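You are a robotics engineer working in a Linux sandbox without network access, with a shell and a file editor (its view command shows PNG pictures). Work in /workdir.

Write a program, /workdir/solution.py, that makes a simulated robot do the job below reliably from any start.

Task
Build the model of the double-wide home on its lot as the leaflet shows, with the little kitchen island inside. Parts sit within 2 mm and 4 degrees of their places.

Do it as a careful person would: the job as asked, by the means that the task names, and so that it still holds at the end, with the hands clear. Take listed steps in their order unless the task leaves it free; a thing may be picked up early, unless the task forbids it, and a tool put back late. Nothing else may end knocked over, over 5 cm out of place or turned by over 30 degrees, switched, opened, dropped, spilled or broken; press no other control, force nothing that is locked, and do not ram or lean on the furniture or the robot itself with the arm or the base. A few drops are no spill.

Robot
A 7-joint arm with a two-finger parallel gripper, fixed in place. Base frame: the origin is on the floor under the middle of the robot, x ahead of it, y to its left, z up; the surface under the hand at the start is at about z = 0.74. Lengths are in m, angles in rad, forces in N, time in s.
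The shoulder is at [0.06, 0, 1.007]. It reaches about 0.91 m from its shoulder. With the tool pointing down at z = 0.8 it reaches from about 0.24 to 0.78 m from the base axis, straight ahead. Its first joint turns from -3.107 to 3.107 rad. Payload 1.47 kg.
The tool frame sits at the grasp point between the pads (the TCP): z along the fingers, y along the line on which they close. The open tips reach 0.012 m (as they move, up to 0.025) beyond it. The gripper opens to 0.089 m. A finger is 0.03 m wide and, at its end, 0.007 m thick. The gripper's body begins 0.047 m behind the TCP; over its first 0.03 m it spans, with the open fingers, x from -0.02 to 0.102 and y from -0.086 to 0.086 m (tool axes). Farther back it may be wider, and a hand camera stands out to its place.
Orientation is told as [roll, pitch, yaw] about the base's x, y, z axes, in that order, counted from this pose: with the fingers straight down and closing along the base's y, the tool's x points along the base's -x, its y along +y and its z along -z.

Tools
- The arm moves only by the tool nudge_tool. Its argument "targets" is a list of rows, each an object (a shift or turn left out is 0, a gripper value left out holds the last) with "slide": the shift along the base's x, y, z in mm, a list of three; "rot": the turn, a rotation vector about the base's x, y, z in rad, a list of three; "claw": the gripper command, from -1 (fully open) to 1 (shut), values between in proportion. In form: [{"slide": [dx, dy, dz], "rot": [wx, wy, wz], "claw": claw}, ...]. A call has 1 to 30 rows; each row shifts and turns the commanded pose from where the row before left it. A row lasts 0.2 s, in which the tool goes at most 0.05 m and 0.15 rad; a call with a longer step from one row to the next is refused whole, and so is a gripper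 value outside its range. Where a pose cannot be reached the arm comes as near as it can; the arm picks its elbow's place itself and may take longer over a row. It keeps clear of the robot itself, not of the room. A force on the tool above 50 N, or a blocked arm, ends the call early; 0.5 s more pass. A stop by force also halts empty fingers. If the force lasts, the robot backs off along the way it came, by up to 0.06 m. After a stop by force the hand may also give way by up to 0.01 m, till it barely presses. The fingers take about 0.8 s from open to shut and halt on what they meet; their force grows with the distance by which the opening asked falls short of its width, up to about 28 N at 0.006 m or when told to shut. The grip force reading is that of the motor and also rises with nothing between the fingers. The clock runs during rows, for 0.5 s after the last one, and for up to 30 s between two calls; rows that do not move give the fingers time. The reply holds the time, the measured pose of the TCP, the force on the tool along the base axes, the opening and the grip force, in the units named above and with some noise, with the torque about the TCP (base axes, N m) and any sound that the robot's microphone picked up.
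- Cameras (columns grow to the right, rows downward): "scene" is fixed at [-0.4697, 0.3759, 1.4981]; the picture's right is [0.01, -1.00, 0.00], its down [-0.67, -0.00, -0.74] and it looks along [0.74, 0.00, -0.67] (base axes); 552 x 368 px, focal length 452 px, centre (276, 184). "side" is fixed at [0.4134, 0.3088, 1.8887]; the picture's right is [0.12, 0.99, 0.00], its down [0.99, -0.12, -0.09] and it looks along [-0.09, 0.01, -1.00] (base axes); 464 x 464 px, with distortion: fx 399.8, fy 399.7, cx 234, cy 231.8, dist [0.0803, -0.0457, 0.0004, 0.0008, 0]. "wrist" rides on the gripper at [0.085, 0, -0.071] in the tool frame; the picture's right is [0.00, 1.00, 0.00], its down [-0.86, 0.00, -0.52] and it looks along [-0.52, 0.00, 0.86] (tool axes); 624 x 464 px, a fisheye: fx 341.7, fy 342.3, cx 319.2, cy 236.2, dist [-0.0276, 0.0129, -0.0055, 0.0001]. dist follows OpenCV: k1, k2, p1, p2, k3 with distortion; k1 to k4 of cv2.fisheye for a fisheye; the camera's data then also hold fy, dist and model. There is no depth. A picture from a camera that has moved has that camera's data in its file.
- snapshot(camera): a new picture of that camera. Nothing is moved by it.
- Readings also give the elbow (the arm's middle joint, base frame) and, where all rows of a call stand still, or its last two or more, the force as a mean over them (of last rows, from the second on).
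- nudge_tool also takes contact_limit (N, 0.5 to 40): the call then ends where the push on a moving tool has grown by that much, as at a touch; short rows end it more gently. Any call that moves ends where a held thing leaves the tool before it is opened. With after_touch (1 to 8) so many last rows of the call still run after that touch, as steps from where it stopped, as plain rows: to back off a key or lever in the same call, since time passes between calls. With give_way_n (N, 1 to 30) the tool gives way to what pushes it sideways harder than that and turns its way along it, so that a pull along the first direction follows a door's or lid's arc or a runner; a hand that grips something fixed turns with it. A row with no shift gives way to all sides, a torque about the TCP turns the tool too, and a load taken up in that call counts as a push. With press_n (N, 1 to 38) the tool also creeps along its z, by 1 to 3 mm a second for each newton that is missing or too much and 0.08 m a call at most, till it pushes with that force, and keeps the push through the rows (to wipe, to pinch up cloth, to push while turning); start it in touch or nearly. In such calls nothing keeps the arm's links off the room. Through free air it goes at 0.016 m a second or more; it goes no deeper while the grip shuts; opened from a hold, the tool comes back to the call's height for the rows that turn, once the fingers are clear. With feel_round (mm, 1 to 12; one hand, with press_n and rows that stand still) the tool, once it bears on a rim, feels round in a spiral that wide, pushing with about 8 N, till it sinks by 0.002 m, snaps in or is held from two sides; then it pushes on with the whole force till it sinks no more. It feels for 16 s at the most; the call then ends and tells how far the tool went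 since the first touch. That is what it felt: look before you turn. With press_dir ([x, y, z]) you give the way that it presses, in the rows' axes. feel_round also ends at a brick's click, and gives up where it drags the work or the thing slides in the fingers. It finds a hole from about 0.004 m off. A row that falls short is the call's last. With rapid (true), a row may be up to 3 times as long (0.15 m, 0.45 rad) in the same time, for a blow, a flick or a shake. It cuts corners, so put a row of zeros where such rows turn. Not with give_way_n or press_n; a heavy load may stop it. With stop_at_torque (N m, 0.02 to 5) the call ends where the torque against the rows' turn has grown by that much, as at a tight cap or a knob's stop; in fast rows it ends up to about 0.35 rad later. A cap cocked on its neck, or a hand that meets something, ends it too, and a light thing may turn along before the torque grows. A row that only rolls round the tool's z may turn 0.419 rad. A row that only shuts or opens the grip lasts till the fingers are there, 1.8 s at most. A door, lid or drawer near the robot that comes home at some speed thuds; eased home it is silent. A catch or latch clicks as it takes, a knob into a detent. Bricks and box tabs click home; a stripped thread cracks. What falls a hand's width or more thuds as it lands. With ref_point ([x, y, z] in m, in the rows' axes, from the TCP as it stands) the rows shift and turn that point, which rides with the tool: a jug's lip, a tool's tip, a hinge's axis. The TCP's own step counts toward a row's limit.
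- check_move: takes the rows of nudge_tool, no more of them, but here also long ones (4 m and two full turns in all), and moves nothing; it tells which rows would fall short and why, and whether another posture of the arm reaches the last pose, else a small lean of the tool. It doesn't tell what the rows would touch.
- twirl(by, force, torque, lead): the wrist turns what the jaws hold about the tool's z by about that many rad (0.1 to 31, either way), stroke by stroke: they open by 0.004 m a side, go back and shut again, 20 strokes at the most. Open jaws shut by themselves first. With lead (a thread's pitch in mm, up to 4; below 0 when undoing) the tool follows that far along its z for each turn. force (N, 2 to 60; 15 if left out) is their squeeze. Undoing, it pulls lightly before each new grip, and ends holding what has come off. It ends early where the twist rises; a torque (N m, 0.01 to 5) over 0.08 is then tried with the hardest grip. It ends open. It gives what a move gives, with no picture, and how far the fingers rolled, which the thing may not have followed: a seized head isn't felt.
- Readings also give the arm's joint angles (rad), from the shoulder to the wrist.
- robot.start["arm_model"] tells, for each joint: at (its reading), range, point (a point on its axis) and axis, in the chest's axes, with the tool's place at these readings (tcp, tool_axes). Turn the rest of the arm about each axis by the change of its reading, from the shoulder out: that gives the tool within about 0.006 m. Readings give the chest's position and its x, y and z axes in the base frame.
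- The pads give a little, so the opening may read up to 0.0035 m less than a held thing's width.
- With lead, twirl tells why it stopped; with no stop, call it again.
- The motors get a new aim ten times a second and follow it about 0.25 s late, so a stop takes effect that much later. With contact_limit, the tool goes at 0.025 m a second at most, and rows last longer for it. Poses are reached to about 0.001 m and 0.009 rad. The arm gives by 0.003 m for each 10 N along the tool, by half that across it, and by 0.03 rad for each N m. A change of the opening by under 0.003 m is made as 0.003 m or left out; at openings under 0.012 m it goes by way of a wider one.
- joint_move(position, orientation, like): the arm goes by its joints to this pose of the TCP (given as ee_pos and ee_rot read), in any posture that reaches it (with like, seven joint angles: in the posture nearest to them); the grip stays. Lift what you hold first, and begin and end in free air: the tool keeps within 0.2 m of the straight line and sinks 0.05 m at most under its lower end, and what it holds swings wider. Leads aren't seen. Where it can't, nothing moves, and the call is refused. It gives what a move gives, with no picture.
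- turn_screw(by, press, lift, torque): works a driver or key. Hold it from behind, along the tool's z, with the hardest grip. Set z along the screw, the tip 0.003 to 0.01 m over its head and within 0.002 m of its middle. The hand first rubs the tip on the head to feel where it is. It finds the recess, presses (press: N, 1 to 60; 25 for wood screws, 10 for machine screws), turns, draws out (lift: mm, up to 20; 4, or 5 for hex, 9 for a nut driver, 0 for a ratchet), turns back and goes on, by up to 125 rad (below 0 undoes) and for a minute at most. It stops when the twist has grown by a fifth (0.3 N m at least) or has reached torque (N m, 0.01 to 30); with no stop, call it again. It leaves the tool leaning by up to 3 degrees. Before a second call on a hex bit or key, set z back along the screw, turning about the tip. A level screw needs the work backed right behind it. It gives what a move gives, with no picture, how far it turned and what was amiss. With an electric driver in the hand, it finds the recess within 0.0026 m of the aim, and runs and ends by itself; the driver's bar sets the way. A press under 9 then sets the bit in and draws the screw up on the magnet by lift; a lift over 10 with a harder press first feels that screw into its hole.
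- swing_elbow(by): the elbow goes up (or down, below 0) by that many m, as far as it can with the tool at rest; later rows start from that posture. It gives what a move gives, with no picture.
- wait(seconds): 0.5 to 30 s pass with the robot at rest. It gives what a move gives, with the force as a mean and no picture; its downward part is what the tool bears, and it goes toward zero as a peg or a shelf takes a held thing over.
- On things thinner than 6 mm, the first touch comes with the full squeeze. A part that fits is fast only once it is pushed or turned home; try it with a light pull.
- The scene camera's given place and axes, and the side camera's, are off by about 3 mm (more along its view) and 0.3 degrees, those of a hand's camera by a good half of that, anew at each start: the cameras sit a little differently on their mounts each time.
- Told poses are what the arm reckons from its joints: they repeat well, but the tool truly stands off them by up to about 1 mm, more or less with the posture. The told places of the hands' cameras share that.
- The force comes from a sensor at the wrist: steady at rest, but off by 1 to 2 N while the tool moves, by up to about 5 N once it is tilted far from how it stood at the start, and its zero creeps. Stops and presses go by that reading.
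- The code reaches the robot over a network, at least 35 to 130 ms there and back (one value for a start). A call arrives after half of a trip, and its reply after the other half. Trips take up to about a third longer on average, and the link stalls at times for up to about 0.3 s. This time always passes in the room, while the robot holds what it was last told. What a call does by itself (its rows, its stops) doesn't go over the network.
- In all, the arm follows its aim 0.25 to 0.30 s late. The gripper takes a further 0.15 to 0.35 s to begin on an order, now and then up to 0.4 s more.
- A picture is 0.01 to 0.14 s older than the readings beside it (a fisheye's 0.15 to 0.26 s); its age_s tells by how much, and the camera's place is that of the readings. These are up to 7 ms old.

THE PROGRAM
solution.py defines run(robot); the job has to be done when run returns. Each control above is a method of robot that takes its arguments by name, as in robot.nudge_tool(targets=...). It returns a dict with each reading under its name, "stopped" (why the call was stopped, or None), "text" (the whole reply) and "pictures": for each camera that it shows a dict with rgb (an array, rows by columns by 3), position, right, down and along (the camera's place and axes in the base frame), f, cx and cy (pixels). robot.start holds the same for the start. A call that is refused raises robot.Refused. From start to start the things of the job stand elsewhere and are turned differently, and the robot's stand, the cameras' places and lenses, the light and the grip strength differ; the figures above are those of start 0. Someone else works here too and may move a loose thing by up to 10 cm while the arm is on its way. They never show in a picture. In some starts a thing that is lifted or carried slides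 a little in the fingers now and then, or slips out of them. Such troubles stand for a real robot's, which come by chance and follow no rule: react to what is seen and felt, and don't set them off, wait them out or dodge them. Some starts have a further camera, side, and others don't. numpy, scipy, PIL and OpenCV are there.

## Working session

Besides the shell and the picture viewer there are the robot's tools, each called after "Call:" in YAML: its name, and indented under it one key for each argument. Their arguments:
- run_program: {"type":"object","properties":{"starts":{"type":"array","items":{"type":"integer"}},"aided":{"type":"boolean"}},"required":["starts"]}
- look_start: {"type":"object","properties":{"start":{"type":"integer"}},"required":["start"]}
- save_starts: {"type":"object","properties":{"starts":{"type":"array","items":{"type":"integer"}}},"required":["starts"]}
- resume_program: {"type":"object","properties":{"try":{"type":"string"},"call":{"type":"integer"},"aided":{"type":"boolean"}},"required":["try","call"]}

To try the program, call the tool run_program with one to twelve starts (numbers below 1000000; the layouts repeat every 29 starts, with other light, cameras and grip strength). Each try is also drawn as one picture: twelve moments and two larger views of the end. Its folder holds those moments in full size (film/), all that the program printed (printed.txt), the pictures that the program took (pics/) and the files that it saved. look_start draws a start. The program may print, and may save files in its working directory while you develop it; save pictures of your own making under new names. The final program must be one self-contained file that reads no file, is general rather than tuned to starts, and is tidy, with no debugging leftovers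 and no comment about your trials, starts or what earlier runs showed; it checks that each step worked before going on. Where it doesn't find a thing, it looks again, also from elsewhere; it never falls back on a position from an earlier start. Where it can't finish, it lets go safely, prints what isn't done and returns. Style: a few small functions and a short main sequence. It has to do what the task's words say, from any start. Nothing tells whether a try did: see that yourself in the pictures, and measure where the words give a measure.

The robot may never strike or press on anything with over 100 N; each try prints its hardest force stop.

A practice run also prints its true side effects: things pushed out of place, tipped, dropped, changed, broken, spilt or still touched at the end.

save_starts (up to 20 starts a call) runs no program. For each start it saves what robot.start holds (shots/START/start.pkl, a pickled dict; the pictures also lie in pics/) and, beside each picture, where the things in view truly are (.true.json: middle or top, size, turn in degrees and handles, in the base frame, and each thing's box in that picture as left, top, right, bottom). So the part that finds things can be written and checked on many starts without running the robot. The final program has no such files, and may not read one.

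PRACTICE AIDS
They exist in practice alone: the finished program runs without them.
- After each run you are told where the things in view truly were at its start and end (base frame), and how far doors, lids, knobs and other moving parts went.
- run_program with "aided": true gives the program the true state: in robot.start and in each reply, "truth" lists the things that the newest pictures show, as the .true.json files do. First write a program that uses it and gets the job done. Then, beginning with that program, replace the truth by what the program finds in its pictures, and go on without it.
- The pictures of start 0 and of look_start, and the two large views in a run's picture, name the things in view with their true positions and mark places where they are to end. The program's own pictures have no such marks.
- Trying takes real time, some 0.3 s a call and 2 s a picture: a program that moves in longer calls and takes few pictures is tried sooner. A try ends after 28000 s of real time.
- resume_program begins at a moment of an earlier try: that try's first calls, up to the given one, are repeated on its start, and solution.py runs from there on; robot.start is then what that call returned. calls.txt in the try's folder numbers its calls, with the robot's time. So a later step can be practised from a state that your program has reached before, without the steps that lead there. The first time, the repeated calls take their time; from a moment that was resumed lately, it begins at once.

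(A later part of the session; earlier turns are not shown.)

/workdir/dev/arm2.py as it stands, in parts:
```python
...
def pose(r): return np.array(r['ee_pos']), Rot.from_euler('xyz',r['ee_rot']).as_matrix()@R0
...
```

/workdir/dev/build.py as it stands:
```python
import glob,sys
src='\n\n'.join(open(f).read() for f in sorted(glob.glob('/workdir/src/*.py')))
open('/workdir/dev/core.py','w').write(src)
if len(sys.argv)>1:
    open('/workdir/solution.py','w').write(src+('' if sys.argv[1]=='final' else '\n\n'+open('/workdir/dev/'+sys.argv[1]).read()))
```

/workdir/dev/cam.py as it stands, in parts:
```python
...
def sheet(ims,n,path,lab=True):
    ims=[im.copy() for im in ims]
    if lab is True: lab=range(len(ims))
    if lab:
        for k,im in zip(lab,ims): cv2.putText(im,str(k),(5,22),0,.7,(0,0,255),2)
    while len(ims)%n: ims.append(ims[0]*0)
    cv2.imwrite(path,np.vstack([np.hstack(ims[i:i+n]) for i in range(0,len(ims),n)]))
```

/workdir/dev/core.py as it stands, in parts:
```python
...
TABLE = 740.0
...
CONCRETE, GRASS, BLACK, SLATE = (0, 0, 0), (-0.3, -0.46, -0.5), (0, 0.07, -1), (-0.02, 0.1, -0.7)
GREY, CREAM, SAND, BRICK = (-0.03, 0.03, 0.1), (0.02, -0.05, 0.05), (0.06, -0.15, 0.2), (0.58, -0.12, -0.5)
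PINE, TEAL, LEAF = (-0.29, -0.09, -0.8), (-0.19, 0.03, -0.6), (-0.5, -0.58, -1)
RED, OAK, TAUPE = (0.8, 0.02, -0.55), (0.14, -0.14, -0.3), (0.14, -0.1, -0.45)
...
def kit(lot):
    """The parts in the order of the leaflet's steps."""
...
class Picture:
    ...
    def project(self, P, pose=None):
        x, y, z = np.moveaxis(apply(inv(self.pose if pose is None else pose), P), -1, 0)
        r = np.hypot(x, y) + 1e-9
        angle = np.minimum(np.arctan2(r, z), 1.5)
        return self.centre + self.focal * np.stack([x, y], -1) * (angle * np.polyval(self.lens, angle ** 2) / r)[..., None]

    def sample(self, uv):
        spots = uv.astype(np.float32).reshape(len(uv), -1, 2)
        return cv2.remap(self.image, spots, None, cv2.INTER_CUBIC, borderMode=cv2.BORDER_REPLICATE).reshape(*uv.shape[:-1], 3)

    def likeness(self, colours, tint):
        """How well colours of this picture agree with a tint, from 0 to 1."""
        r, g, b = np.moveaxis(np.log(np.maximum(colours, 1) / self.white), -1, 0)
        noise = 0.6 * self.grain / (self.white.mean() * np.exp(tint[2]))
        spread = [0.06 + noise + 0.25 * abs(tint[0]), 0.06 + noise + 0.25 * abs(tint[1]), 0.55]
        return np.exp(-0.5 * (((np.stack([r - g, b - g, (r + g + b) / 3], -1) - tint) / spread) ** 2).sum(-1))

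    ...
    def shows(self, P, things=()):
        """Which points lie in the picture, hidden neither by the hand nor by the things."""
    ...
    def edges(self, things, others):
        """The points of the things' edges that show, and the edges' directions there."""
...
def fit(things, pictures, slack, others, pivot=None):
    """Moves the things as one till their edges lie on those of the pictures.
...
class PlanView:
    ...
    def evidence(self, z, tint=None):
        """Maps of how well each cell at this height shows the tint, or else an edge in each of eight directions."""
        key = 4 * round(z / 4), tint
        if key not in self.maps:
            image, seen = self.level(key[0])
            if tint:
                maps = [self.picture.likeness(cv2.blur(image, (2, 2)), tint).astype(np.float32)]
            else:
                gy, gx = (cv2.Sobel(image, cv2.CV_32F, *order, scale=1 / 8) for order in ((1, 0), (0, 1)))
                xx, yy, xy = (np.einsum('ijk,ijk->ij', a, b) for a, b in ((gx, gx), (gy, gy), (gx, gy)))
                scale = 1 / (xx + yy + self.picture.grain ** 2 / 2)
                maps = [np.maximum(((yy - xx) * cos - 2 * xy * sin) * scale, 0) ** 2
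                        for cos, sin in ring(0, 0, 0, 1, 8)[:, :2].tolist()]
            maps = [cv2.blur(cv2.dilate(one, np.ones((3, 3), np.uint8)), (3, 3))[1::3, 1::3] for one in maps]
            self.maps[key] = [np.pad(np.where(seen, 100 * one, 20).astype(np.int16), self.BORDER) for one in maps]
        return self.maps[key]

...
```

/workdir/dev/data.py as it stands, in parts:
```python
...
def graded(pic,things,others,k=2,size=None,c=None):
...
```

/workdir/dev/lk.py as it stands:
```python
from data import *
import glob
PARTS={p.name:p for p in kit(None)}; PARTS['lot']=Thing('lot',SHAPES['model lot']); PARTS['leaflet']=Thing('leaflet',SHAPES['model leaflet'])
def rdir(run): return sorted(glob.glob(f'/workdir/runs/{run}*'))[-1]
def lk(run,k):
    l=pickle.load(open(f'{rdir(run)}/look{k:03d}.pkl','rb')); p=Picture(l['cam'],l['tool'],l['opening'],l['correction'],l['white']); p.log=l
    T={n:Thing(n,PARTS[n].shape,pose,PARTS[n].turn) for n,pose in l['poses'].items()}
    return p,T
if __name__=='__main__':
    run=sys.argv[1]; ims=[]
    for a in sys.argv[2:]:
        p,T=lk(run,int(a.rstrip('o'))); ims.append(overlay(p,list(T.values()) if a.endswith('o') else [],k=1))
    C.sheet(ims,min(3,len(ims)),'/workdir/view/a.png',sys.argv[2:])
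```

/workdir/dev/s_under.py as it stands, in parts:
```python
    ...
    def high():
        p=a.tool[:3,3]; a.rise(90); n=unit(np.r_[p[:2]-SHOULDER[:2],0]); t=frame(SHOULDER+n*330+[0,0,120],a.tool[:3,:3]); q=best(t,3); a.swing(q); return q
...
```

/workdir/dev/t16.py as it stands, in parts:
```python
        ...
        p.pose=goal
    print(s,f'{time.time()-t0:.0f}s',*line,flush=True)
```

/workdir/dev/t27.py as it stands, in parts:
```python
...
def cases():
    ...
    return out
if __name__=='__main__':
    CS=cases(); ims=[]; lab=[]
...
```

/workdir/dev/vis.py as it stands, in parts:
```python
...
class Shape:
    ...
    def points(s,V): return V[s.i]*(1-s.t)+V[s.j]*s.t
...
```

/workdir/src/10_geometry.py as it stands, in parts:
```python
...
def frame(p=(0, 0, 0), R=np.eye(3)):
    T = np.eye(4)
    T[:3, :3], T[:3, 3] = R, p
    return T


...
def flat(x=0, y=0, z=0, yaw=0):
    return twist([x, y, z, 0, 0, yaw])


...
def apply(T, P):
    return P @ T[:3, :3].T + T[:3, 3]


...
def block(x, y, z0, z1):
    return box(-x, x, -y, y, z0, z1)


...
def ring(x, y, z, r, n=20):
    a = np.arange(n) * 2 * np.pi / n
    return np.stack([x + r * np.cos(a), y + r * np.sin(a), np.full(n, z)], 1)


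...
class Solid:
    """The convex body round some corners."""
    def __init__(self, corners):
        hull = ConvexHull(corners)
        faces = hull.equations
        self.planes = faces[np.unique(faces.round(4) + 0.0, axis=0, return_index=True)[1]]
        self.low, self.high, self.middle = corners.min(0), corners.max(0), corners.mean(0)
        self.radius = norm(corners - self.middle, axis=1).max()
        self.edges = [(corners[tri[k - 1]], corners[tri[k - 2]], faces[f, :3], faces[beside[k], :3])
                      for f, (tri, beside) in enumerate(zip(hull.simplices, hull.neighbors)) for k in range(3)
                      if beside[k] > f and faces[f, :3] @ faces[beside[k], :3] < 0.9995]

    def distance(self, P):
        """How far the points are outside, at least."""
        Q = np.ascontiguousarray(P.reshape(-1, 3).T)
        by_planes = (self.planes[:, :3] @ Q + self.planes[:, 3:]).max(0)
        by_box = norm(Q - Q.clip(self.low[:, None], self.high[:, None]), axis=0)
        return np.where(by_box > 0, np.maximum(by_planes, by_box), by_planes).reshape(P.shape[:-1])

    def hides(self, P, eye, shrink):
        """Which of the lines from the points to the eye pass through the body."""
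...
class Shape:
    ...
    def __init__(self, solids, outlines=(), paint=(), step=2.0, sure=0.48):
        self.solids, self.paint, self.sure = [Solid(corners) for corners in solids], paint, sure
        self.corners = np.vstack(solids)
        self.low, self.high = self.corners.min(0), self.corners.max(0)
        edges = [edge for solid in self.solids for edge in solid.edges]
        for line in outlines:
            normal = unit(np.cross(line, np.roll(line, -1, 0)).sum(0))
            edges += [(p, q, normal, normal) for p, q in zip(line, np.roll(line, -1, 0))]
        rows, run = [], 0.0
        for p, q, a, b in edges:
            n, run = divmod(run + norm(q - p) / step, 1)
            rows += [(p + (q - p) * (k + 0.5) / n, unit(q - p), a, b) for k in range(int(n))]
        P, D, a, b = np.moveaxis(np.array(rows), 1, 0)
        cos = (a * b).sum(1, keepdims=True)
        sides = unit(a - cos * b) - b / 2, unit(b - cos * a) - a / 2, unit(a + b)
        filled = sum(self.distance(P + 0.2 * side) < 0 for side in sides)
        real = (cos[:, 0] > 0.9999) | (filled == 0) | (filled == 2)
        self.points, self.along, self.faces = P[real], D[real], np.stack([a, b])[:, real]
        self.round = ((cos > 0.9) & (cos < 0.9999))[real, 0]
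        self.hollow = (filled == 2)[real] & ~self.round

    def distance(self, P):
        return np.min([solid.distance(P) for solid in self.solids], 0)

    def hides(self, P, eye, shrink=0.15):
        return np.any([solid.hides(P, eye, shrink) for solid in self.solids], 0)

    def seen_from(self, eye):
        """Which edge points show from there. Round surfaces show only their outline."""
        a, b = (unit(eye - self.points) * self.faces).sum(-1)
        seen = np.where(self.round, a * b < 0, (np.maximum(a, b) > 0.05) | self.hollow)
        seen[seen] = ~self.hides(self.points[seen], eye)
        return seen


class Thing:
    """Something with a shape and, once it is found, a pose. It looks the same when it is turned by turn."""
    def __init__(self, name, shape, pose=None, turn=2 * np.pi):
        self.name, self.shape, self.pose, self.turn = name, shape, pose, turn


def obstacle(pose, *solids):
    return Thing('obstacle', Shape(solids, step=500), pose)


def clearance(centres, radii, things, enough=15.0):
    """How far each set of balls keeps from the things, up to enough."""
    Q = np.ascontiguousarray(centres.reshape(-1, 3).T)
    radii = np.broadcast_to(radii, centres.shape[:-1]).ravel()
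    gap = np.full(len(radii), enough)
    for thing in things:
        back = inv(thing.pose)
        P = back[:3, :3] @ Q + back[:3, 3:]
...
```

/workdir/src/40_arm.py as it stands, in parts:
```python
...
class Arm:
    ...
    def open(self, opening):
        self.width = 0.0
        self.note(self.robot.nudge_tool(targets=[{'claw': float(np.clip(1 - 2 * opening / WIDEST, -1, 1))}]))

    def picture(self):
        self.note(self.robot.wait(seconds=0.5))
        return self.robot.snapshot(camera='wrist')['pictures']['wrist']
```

View /workdir/view/a.png

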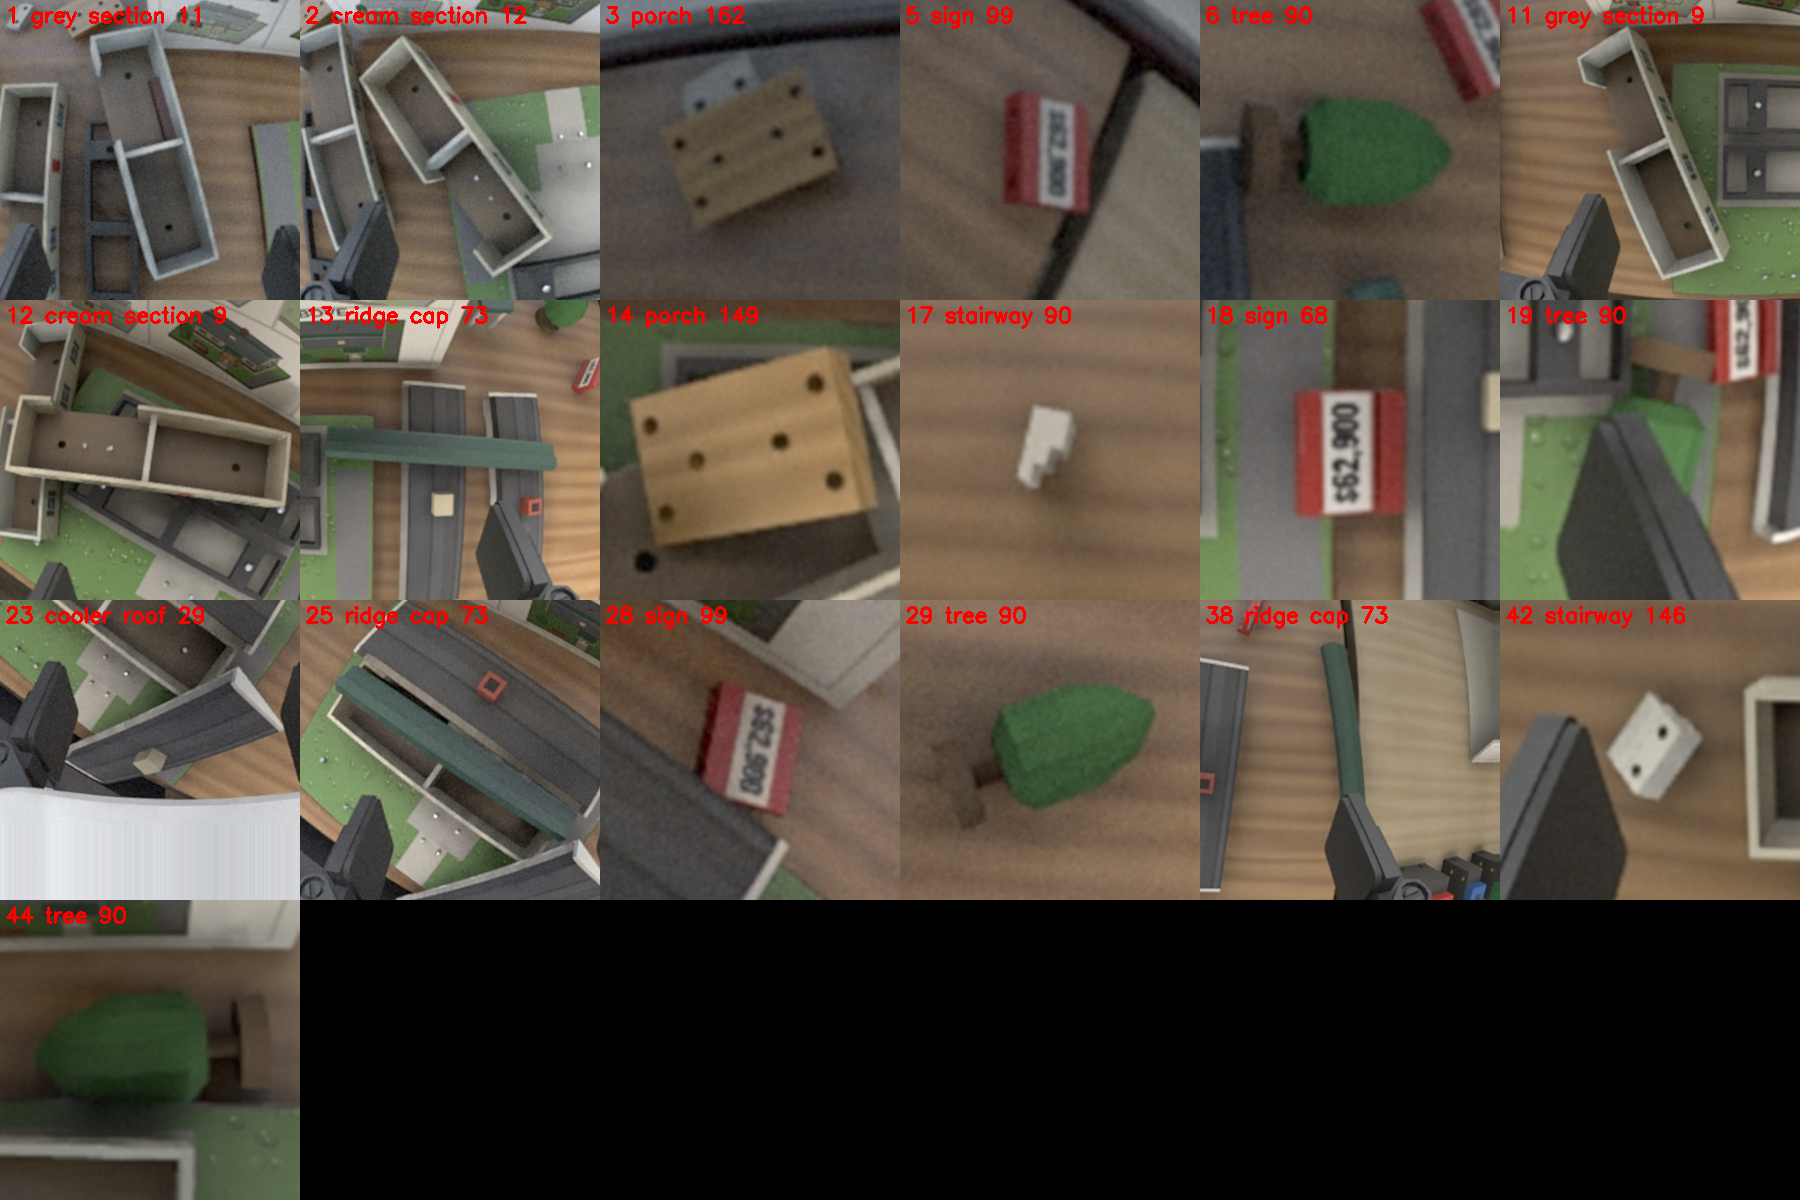

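```bash
cd /workdir; export OMP_NUM_THREADS=1 OPENBLAS_NUM_THREADS=1; python3 - <<'E'
def sub(f,a,b,n=1):
    s=open(f).read(); assert s.count(a)>=1,(f,a); open(f,'w').write(s.replace(a,b,n))
G='src/10_geometry.py'
sub(G,"        self.radius = norm(corners - self.middle, axis=1).max()\n","        self.radius, self.volume = norm(corners - self.middle, axis=1).max(), hull.volume\n")
sub(G,"        self.low, self.high = self.corners.min(0), self.corners.max(0)\n        edges","""        self.low, self.high = self.corners.min(0), self.corners.max(0)
        self.middle = np.average([solid.middle for solid in self.solids], 0, [solid.volume for solid in self.solids])
        edges""")
sub(G,"""        self.name, self.shape, self.pose, self.turn = name, shape, pose, turn
""","""        self.name, self.shape, self.pose, self.turn = name, shape, pose, turn

    def rests(self):
        \"\"\"The different poses in which it can rest at the origin of a level top, upright first.\"\"\"
        hull, middle = Solid(self.shape.corners).planes, self.shape.middle
        heights = -hull @ np.r_[middle, 1]
        stable = ((middle + heights[:, None] * hull[:, :3]) @ hull[:, :3].T + hull[:, 3]).max(1) < 1e-6
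        rests, turns = [np.eye(4)], [flat(yaw=yaw) for yaw in np.arange(0, 6.28, self.turn)]
        for height, down in sorted(zip(heights[stable], hull[stable, :3].tolist())):
            if all((rest @ turn)[2, :3] @ down > -0.96 for rest in rests for turn in turns):
                R = Rotation.align_vectors([[0, 0, -1], [1, 0, 0]], [down, [1, 0.1, 0]], [1e6, 1])[0].as_matrix()
                rests.append(frame([0, 0, height], R) @ frame(-middle))
        return rests
""")
E
python3 dev/build.py; cat > dev/t28.py <<'E'
from lk import *
for p in kit(None):
    print(p.name,p.shape.middle)
    for r in p.rests(): print('    up',r[2,:3],'tilt %.0f'%np.degrees(np.arccos(r[2,2].clip(-1,1))),'h %.1f'%apply(r,p.shape.middle)[2],'low %.2f'%apply(r,p.shape.corners)[:,2].min())
E
python3 dev/t28.py
```

```text
back chassis [0. 0. 6.]
    up [0. 0. 1.] tilt 0 h 6.0 low 0.00
    up [ 0.  0. -1.] tilt 180 h 6.0 low 0.00
    up [-0.  1.  0.] tilt 90 h 23.0 low -0.00
    up [ 1. -0. -0.] tilt 90 h 98.0 low -0.00
front chassis [0. 0. 6.]
    up [0. 0. 1.] tilt 0 h 6.0 low 0.00
    up [ 0.  0. -1.] tilt 180 h 6.0 low 0.00
    up [-0.  1.  0.] tilt 90 h 23.0 low -0.00
    up [ 1. -0. -0.] tilt 90 h 98.0 low -0.00
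grey section [-0.83 -2.61 11.92]
    up [0. 0. 1.] tilt 0 h 11.9 low 0.00
    up [-0.  1.  0.] tilt 90 h 24.8 low -0.00
    up [ 0.  0. -1.] tilt 180 h 28.1 low 0.00
    up [ 0. -1.  0.] tilt 90 h 30.0 low -0.00
    up [ 1. -0. -0.] tilt 90 h 99.2 low -0.00
    up [-1.  0. -0.] tilt 90 h 100.8 low -0.00
cream section [ 2.68 -1.62 11.97]
    up [0. 0. 1.] tilt 0 h 12.0 low 0.00
    up [-0.  1.  0.] tilt 90 h 25.8 low -0.00
    up [ 0.  0. -1.] tilt 180 h 28.0 low 0.00
    up [ 0. -1.  0.] tilt 90 h 29.0 low -0.00
    up [-1.  0. -0.] tilt 90 h 97.3 low -0.00
    up [ 1. -0. -0.] tilt 90 h 102.7 low -0.00
island [0.  0.  6.6]
    up [0. 0. 1.] tilt 0 h 6.6 low 0.00
    up [-0.    1.    0.04] tilt 88 h 6.2 low -0.00
    up [ 0.  0. -1.] tilt 180 h 6.4 low 0.00
    up [-1.    0.    0.09] tilt 85 h 17.5 low -0.00
chimney roof [ 0.   -2.84  8.72]
    up [0. 0. 1.] tilt 0 h 8.7 low 0.00
    up [-0.    0.82 -0.57] tilt 124 h 23.8 low -0.00
    up [ 0.   -0.41 -0.91] tilt 156 h 26.5 low -0.00
    up [ 0.  0. -1.] tilt 180 h 27.3 low 0.00
    up [-0.  1.  0.] tilt 90 h 28.2 low -0.00
    up [ 0. -1.  0.] tilt 90 h 30.3 low -0.00
    up [ 1. -0. -0.] tilt 90 h 104.0 low -0.00
    up [-1.  0. -0.] tilt 90 h 104.0 low -0.00
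cooler roof [ 0.   -2.85  8.71]
    up [0. 0. 1.] tilt 0 h 8.7 low 0.00
    up [ 0.  0. -1.] tilt 180 h 22.3 low 0.00
    up [-0.    0.78 -0.63] tilt 129 h 22.6 low -0.00
    up [-0.  1.  0.] tilt 90 h 28.1 low -0.00
    up [ 0. -1.  0.] tilt 90 h 30.4 low -0.00
    up [ 1. -0. -0.] tilt 90 h 104.0 low -0.00
    up [-1.  0. -0.] tilt 90 h 104.0 low -0.00
ridge cap [ 0.    0.   13.31]
    up [0. 0. 1.] tilt 0 h 13.3 low 0.00
    up [-0.    0.96  0.29] tilt 73 h 8.3 low -0.00
    up [ 0.  0. -1.] tilt 180 h 11.1 low 0.00
    up [-0.    0.37 -0.93] tilt 158 h 11.4 low -0.00
    up [-1.  0. -0.] tilt 90 h 100.3 low -0.00
porch [0. 0. 8.]
    up [0. 0. 1.] tilt 0 h 8.0 low 0.00
    up [ 0.  0. -1.] tilt 180 h 8.0 low 0.00
    up [-0.  1.  0.] tilt 90 h 19.9 low -0.00
    up [ 1. -0. -0.] tilt 90 h 28.9 low -0.00
stairway [0.   2.33 5.1 ]
    up [0. 0. 1.] tilt 0 h 5.1 low 0.00
    up [ 0.  0. -1.] tilt 180 h 6.9 low 0.00
    up [-0.    0.55 -0.83] tilt 146 h 7.0 low -0.00
    up [ 0. -1.  0.] tilt 90 h 9.6 low -0.00
    up [ 1. -0. -0.] tilt 90 h 15.0 low -0.00
    up [-1.  0. -0.] tilt 90 h 15.0 low -0.00
canopy [ 0.   -0.   46.35]
    up [0. 0. 1.] tilt 0 h 46.3 low 0.00
    up [ 0.  0. -1.] tilt 180 h 9.7 low 0.00
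    up [-0.    1.    0.02] tilt 89 h 15.2 low -0.00
    up [-1.    0.    0.03] tilt 88 h 27.6 low -0.00
sign [ 0.   0.  14.4]
    up [0. 0. 1.] tilt 0 h 14.4 low 0.00
    up [-0.    0.99 -0.15] tilt 99 h 6.0 low -0.00
    up [ 1. -0. -0.] tilt 90 h 21.0 low -0.00
    up [ 0.  0. -1.] tilt 180 h 21.6 low 0.00
tree [-0.    0.   40.09]
    up [0. 0. 1.] tilt 0 h 40.1 low 0.00
    up [0.45 0.89 0.  ] tilt 90 h 17.6 low -0.00
    up [ 0.  0. -1.] tilt 180 h 35.9 low 0.00
```

```bash
cd /workdir; export OMP_NUM_THREADS=1 OPENBLAS_NUM_THREADS=1; python3 - <<'E'
def sub(f,a,b,n=1):
    s=open(f).read(); assert s.count(a)>=1,(f,a); open(f,'w').write(s.replace(a,b,n))
G='src/10_geometry.py'
sub(G,'''        hull, middle = Solid(self.shape.corners).planes, self.shape.middle
        heights = -hull @ np.r_[middle, 1]
        stable = ((middle + heights[:, None] * hull[:, :3]) @ hull[:, :3].T + hull[:, 3]).max(1) < 1e-6
        rests, turns = [np.eye(4)], [flat(yaw=yaw) for yaw in np.arange(0, 6.28, self.turn)]
        for height, down in sorted(zip(heights[stable], hull[stable, :3].tolist())):
            if all((rest @ turn)[2, :3] @ down > -0.96 for rest in rests for turn in turns):
                R = Rotation.align_vectors([[0, 0, -1], [1, 0, 0]], [down, [1, 0.1, 0]], [1e6, 1])[0].as_matrix()
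                rests.append(frame([0, 0, height], R) @ frame(-middle))
        return rests
''','''        corners, middle = self.shape.corners, self.shape.middle
        hull = Solid(corners).planes
        heights = -hull @ np.r_[middle, 1]
        stable = ((middle + heights[:, None] * hull[:, :3]) @ hull[:, :3].T + hull[:, 3] > -0.7).sum(1) == 1
        rests, turns = [np.eye(4)], [flat(yaw=yaw) for yaw in np.arange(0, 6.28, self.turn)]
        for height, down in sorted(zip(heights[stable], hull[stable, :3].tolist())):
            R = Rotation.align_vectors([[0, 0, -1], [1, 0, 0]], [down, [1, 0.1, 0]], [1e6, 1])[0].as_matrix()
            rest = frame([0, 0, height], R) @ frame(-middle)
            as_upright = np.allclose(np.sort(apply(rest, corners)[:, 2]), np.sort(corners[:, 2]), atol=0.01)
            if not as_upright and all((other @ turn)[2, :3] @ down > -0.96 for other in rests for turn in turns):
                rests.append(rest)
        return rests
''')
E
python3 dev/build.py; cat > dev/g1.py <<'E'
from t27 import *
MAROON=(0.45,0.0,-1.2)
COAT={'back chassis':(BLACK,slice(0,7)),'front chassis':(BLACK,slice(0,7)),'grey section':(GREY,slice(1,7)),'cream section':(CREAM,slice(1,7)),'island':(MAROON,slice(0,1)),
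 'chimney roof':(SLATE,slice(0,2)),'cooler roof':(SLATE,slice(0,2)),'ridge cap':(PINE,slice(0,2)),'porch':(OAK,slice(0,1)),'stairway':(GREY,slice(0,3)),'canopy':(TEAL,slice(0,1)),'sign':(RED,slice(0,2)),'tree':(LEAF,slice(2,3))}
rnd=np.random.default_rng(0)
def skin(shape,which,n=300):
    out=[]
    for s in shape.solids[which]:
        P=rnd.uniform(s.low+.1*(s.high-s.low),s.high-.1*(s.high-s.low),(400,3)); P=P[s.distance(P)<0]
        d=P@s.planes[:,:3].T+s.planes[:,3]; k=(d*rnd.uniform(0,1,d.shape)**4).argmax(1)
        P=P-d[np.arange(len(P)),k][:,None]*s.planes[k,:3]+.1*s.planes[k,:3]; out.append(P[(s.distance(P)<.2)&(shape.distance(P)>0)][:int(s.volume/ sum(x.volume for x in shape.solids[which])*n)+1])
    return rnd.permutation(np.vstack(out))
for n,p in PARTS.items():
    if n in COAT: p.shape.coat=(COAT[n][0],skin(p.shape,COAT[n][1]))
SIZE=400
class View:
    def __init__(s,picture,tint,known):
        s.eye=(picture.pose[:3,3]-[0,0,TABLE]).astype(np.float32); axis=picture.pose[:3,2]; s.cell=s.eye[2]/150
        s.origin=s.eye[:2]+axis[:2]*s.eye[2]-s.cell*SIZE/2
        t=np.arange(SIZE)*s.cell; P=np.dstack([np.stack(np.meshgrid(t,t,indexing='ij'),-1)+s.origin,np.full((SIZE,SIZE),TABLE)])
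        image=picture.sample(cv2.resize(picture.project(P),None,fx=2,fy=2))
        seen=cv2.resize(picture.shows(P[1::2,1::2].reshape(-1,3)).reshape(SIZE//2,-1).astype(np.uint8),(SIZE,SIZE))>0
        gy,gx=(cv2.Sobel(image,cv2.CV_32F,*o,scale=1/8) for o in((1,0),(0,1)))
        xx,yy,xy=(np.einsum('ijk,ijk->ij',a,b) for a,b in((gx,gx),(gy,gy),(gx,gy))); scale=1/(xx+yy+picture.grain**2/2)
        maps=[np.maximum(((yy-xx)*c-2*xy*si)*scale,0)**2 for c,si in ring(0,0,0,1,8)[:,:2].tolist()]
        maps=np.array([cv2.resize(m,(SIZE,SIZE),interpolation=cv2.INTER_AREA) for m in maps])
        if known:
            K,D=picture.edges(known,[]); K=K-[0,0,TABLE]; K=np.vstack([K-D*.8,K,K+D*.8]); D=np.vstack([D]*3)
            ij,b=s.spots(K.T.astype(np.float32),D.T.astype(np.float32)); m=np.zeros((8,SIZE,SIZE),np.uint8)
            for o in(-1,0,1): m.reshape(8,-1)[(b+o)%8,ij]=1
            m=np.array([cv2.dilate(x,np.ones((3,3),np.uint8)) for x in m]); maps=np.where(m,np.minimum(maps,.2),maps)
        paint=picture.likeness(cv2.resize(image,(SIZE,SIZE),interpolation=cv2.INTER_AREA),tint)
        s.raw=np.where(seen,np.concatenate([maps,paint[None]]),np.array([.12]*8+[.2])[:,None,None]).astype(np.float32); s.cache={}
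    def maps(s,blur):
        if blur not in s.cache:
            k=2*int(blur)+1
            s.cache[blur]=np.array([cv2.GaussianBlur(cv2.dilate(m,np.ones((k,k),np.uint8)) if i<8 else m,(0,0),max(blur*.7,.5)) for i,m in enumerate(s.raw)]).reshape(9,-1)
        return s.cache[blur]
    def spots(s,P,D=None):
        x,y,z=P; w=1/np.maximum(s.eye[2]-z,20); u,v=(x-s.eye[0])*w,(y-s.eye[1])*w
        i,j=((r*np.float32(s.eye[2]/s.cell)+np.float32((s.eye[k]-s.origin[k])/s.cell+.5)).clip(0,SIZE-1).astype(np.int32) for k,r in enumerate((u,v)))
        if D is None: return i*SIZE+j
        return i*SIZE+j,(np.arctan2(D[1]+v*D[2],D[0]+u*D[2])*np.float32(8/np.pi)+np.float32(16.5)).astype(np.int32)&7
def rate(T,P,D,Q,views,blur):
    out=[]
    for t in np.array_split(np.float32(T),len(T)//400+1):
        R=np.ascontiguousarray(t[:,:3].transpose(1,0,2)); p,d,q=R@P,R@D,R@Q; e=0; c=1
        for v in views:
            m=v.maps(blur); ij,b=v.spots(p,d); e=e+m.ravel().take(b*SIZE*SIZE+ij).mean(1); c=c*(.03+m[8].take(v.spots(q)).mean(1))
        out.append(e/len(views)*c**(PW/len(views)))
    return np.concatenate(out)
PW=.6; NS=40000
def twists(v):
    T=np.tile(np.eye(4),(len(v),1,1)); T[:,:3,3]=v[:,:3]; T[:,:3,:3]=Rotation.from_rotvec(v[:,3:]).as_matrix(); return T
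def hypotheses(part,rest,views,seeds):
    sh=part.shape; eye=apply(inv(rest),np.array([0,0,1e4])); above=rnd.permutation(np.flatnonzero(sh.seen_from(eye)&~sh.hollow&(abs(sh.along@rest[2,:3])<.7)))[:70]
    Q=sh.coat[1]; Q=Q[~sh.hides(Q,eye,0)][:24]
    if len(Q)<3: return []
    P,D,Q=[np.float32(np.c_[X,np.full(len(X),w)].T) for X,w in((sh.points[above]-sh.middle,1),(sh.along[above],0),(Q-sh.middle,1))]
    hull=(sh.corners-sh.middle)[ConvexHull(sh.corners).vertices][::1+len(sh.corners)//60].T
    n=NS; tilt=rnd.normal(size=(n,3))*[.25,.25,0]*(rnd.uniform(size=(n,1))<.5)
    T=twists(np.c_[np.zeros((n,5)),rnd.uniform(0,2*np.pi,n)])@twists(np.c_[np.zeros((n,3)),tilt])@frame(R=rest[:3,:3])
    T[:,:3,3]=rnd.choice(seeds,n)-np.einsum('nij,jn->ni',T[:,:3,:3],Q[:3,rnd.integers(Q.shape[1],size=n)])
    def ground(T): T[:,2,3]=np.maximum(T[:,2,3],-(T[:,2,:3]@hull).min(1)); return T
    T=ground(T); size=(sh.high-sh.low)/2; reach=np.r_[1,1,1,1.5/np.hypot(np.roll(size,1),np.roll(size,2))]
    for blur,keep,gens in((2,400,12),(1,100,25),(0,30,40)):
        s=rate(T,P,D,Q,views,blur); k=np.argsort(-s)
        if blur<2:
            M=T[k,:3,3]; X=T[k,:3,0]; Z=T[k,:3,2]; same=(norm(M[:,None]-M,axis=2)<4+size[0]/10)&(X@X.T>.97)&(Z@Z.T>.97); k=k[~np.tril(same,-1).any(1)]
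        k=k[:keep]; T,s=T[k],s[k]
        for g in range(gens):
            m=4; tr=ground(np.repeat(T,m,0)@twists(rnd.normal(size=(len(T)*m,6))*reach*(1+blur)*rnd.uniform(.2,2,(len(T)*m,1))*(rnd.uniform(size=(len(T)*m,6))<.6)))
            st=rate(tr,P,D,Q,views,blur).reshape(-1,m); b=st.argmax(1); st=st.max(1); tr=tr.reshape(-1,m,4,4)[np.arange(len(T)),b]
            T[st>s]=tr[st>s]; s=np.maximum(s,st)
    return [(a,flat(z=TABLE)@t@frame(-sh.middle)) for a,t in zip(s,T)]
def verdict(t,pics,known):
    sh=t.shape; size=(sh.high-sh.low)/2; slack=np.r_[1.5+size[0]/50,1.5,1.5,2/np.hypot(np.roll(size,1),np.roll(size,2))]
    s,n=fit([t],pics,slack,known,t.pose@frame(sh.middle)); a=b=0
    for p in pics:
        Q=apply(t.pose,sh.coat[1]); Q=Q[p.shows(Q,known+[t])]
        if len(Q): a+=p.likeness(p.sample(p.project(Q)),sh.coat[0]).sum(); b+=len(Q)
    return s*n/(n+.1*len(sh.points)),(a+.3)/(b+3),n
def find(part,pics,known,near,top=12):
    views=[View(p,part.shape.coat[0],known) for p in pics]
    S=np.c_[rnd.uniform(-300,300,(400000,2))+near[:2],100*rnd.uniform(size=400000)**2].astype(np.float32); w=1
    for v in views: w=w*(.02+v.maps(1)[8].take(v.spots(S.T)))
    w=w**(2/len(views)); seeds=S[rnd.choice(len(S),20000,p=np.float64(w)/np.float64(w).sum())]
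    H=[]
    for r in part.rests():
        if apply(r,part.shape.middle)[2]<60: H+=hypotheses(part,r,views,seeds)
    H.sort(key=lambda h:-h[0]); out=[]; chosen=[]
    for s,T in H:
        if all(norm(apply(T,part.shape.middle)-apply(U,part.shape.middle))>5 or min(norm((T-U@flat(yaw=y))[:3,:3]) for y in np.arange(0,6.28,part.turn))>.3 for U in chosen):
            chosen.append(T); t=Thing(part.name,part.shape,T); e,c,n=verdict(t,pics,known); out.append((e*c**.4,e,c,n,s,len(out),t))
            if len(out)==top: break
    return sorted(out,key=lambda o:-o[0])
def terr(t,tr):
    C_=apply(t.pose,block(1,1,-1,1)*(t.shape.high-t.shape.low)/2+(t.shape.high+t.shape.low)/2)
    return norm(C_.mean(0)-1000*np.array(tr['centre'])),np.degrees(np.arccos(t.pose[2,2].clip(-1,1)))
if __name__=='__main__':
    CS=cases(); res={}
    for i in (map(int,sys.argv[1:]) if len(sys.argv)>1 else range(len(CS))):
        run,looks,n,near,tr=CS[i]; L=[lk(run,k) for k in looks]; pics=[l[0] for l in L]; known=[t for m,t in L[0][1].items() if m!=n]
        t0=time.time(); out=find(PARTS[n],pics,known,near); res[i]=[o[-1].pose for o in out]
        print(i,n,'tilt',tr['tilt'],f'{time.time()-t0:.0f}s',*['| %.2f(e%.2f c%.2f s%.2f #%d) d%.0f t%.0f'%(o[0],o[1],o[2],o[4],o[5],*terr(o[-1],tr)) for o in out[:3]],flush=True)
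        pickle.dump(res[i],open(f'/tmp/g1_{i}.pkl','wb'))
E
python3 dev/g1.py 1 2 3 5 6 11 12 13 14 17 > /tmp/a.txt 2>&1 & python3 dev/g1.py 18 19 23 25 28 29 38 42 44 >/tmp/b.txt 2>&1; wait; cat /tmp/a.txt /tmp/b.txt
```

```text
1 grey section tilt 11 3s | 0.55(e0.67 c0.62 s0.43 #0) d2 t11 | 0.34(e0.49 c0.40 s0.37 #11) d5 t176 | 0.30(e0.41 c0.46 s0.37 #9) d118 t139
2 cream section tilt 12 3s | 0.56(e0.68 c0.62 s0.44 #0) d1 t12 | 0.50(e0.63 c0.55 s0.43 #1) d1 t169 | 0.45(e0.59 c0.53 s0.34 #3) d1 t12
3 porch tilt 162 2s | 0.28(e0.38 c0.47 s0.45 #1) d244 t157 | 0.27(e0.36 c0.48 s0.44 #2) d240 t154 | 0.27(e0.36 c0.47 s0.42 #5) d247 t142
5 sign tilt 99 3s | 0.22(e0.35 c0.32 s0.23 #5) d26 t115 | 0.17(e0.26 c0.31 s0.22 #9) d35 t134 | 0.17(e0.25 c0.37 s0.23 #7) d23 t149
6 tree tilt 90 2s | 0.29(e0.34 c0.69 s0.18 #0) d1 t88 | 0.22(e0.26 c0.65 s0.16 #1) d5 t103 | 0.19(e0.24 c0.54 s0.12 #8) d10 t83
11 grey section tilt 9 3s | 0.65(e0.78 c0.64 s0.53 #1) d1 t9 | 0.27(e0.35 c0.51 s0.48 #7) d151 t42 | 0.24(e0.31 c0.55 s0.48 #9) d163 t42
12 cream section tilt 9 3s | 0.65(e0.80 c0.61 s0.47 #0) d1 t9 | 0.53(e0.68 c0.54 s0.42 #2) d1 t9 | 0.46(e0.54 c0.67 s0.42 #3) d8 t178
13 ridge cap tilt 73 3s | 0.46(e0.54 c0.67 s0.34 #0) d2 t74 | 0.44(e0.52 c0.63 s0.28 #9) d15 t74 | 0.40(e0.47 c0.66 s0.29 #3) d6 t17
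14 porch tilt 149 2s | 0.33(e0.41 c0.59 s0.52 #10) d102 t80 | 0.31(e0.39 c0.56 s0.59 #0) d99 t155 | 0.27(e0.34 c0.55 s0.54 #9) d76 t167
17 stairway tilt 90 3s | 0.43(e0.48 c0.76 s0.64 #11) d217 t127 | 0.26(e0.32 c0.58 s0.65 #6) d204 t152 | 0.20(e0.25 c0.58 s0.65 #7) d204 t30
18 sign tilt 68 3s | 0.50(e0.72 c0.40 s0.37 #0) d1 t67 | 0.48(e0.73 c0.36 s0.33 #2) d1 t67 | 0.40(e0.58 c0.38 s0.29 #8) d3 t81
19 tree tilt 90 2s | 0.33(e0.43 c0.51 s0.19 #0) d1 t90 | 0.12(e0.20 c0.24 s0.13 #11) d181 t95 | 0.10(e0.20 c0.20 s0.14 #8) d185 t102
23 cooler roof tilt 29 3s | 0.49(e0.60 c0.60 s0.20 #5) d169 t2 | 0.44(e0.50 c0.72 s0.26 #0) d12 t29 | 0.28(e0.34 c0.63 s0.21 #1) d17 t144
25 ridge cap tilt 73 4s | 0.46(e0.55 c0.65 s0.24 #1) d1 t73 | 0.35(e0.42 c0.65 s0.25 #0) d5 t41 | 0.33(e0.40 c0.64 s0.20 #7) d14 t73
28 sign tilt 99 3s | 0.27(e0.43 c0.32 s0.25 #11) d21 t10 | 0.27(e0.41 c0.35 s0.26 #2) d3 t104 | 0.20(e0.35 c0.25 s0.26 #1) d15 t43
29 tree tilt 90 2s | 0.39(e0.45 c0.68 s0.29 #0) d1 t88 | 0.27(e0.32 c0.65 s0.22 #1) d5 t98 | 0.25(e0.31 c0.62 s0.18 #3) d7 t70
38 ridge cap tilt 73 3s | 0.62(e0.70 c0.73 s0.30 #3) d2 t75 | 0.54(e0.61 c0.71 s0.32 #2) d26 t75 | 0.50(e0.58 c0.71 s0.29 #7) d4 t75
42 stairway tilt 146 3s | 0.71(e0.80 c0.74 s0.59 #0) d2 t147 | 0.24(e0.28 c0.65 s0.54 #8) d311 t86 | 0.21(e0.28 c0.46 s0.54 #6) d303 t65
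44 tree tilt 90 2s | 0.28(e0.39 c0.45 s0.20 #0) d1 t88 | 0.16(e0.23 c0.44 s0.12 #1) d5 t105 | 0.13(e0.21 c0.35 s0.11 #8) d19 t73
```

```bash
cd /workdir; export OMP_NUM_THREADS=1 OPENBLAS_NUM_THREADS=1; cat > dev/g2.py <<'E'
from g1 import *
import g1
CS=cases(); ims=[];lab=[]
for i in map(int,sys.argv[1:]):
    run,looks,n,near,tr=CS[i]; L=[lk(run,k) for k in looks]; pics=[l[0] for l in L]; known=[t for m,t in L[0][1].items() if m!=n]; part=PARTS[n]
    views=[View(p,part.shape.coat[0],known) for p in pics]; c=1000*np.array(tr['centre']); seeds=c-[0,0,TABLE]+rnd.normal(size=(2000,3))*(part.shape.high-part.shape.low).max()/5
    H=sorted([h for r in part.rests() if apply(r,part.shape.middle)[2]<60 for h in hypotheses(part,r,views,seeds)],key=lambda h:-h[0])
    H=[h for h in H if terr(Thing(n,part.shape,h[1]),tr)[0]<14 and abs(terr(Thing(n,part.shape,h[1]),tr)[1]-tr['tilt'])<15][:6]; out=[]
    for s,T in H:
        t=Thing(n,part.shape,T); e,cc,m=verdict(t,pics,known); out.append((e*cc**.4,e,cc,m,s,0,t))
    out.sort(key=lambda o:-o[0]); print(i,n,*['| %.2f(e%.2f c%.2f s%.2f #%d) d%.0f t%.0f'%(o[0],o[1],o[2],o[4],o[5],*terr(o[-1],tr)) for o in out[:2]])
    s=330 if part.shape.high[0]>50 else 110
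    for p in (pics+pics)[:3]: ims.append(cv2.resize(graded(p,[out[0][-1]] if out else [],known,3,(s,s),p.project(c)),(300,300))); lab.append(str(i))
C.sheet(ims,6,'/workdir/view/a.png',lab)
E
python3 dev/g2.py 3 14 5 28 17 23
```

```text
3 porch | 0.17(e0.24 c0.43 s0.40 #0) d13 t155 | 0.17(e0.25 c0.37 s0.39 #0) d12 t154
14 porch
5 sign | 0.44(e0.68 c0.33 s0.22 #0) d2 t97 | 0.37(e0.55 c0.37 s0.19 #0) d6 t103
28 sign | 0.41(e0.69 c0.28 s0.22 #0) d1 t98 | 0.30(e0.45 c0.38 s0.22 #0) d11 t100
17 stairway | 0.46(e0.57 c0.58 s0.37 #0) d1 t90 | 0.46(e0.57 c0.58 s0.43 #0) d1 t90
23 cooler roof | 0.45(e0.51 c0.73 s0.27 #0) d6 t26 | 0.30(e0.35 c0.70 s0.21 #0) d9 t20
```

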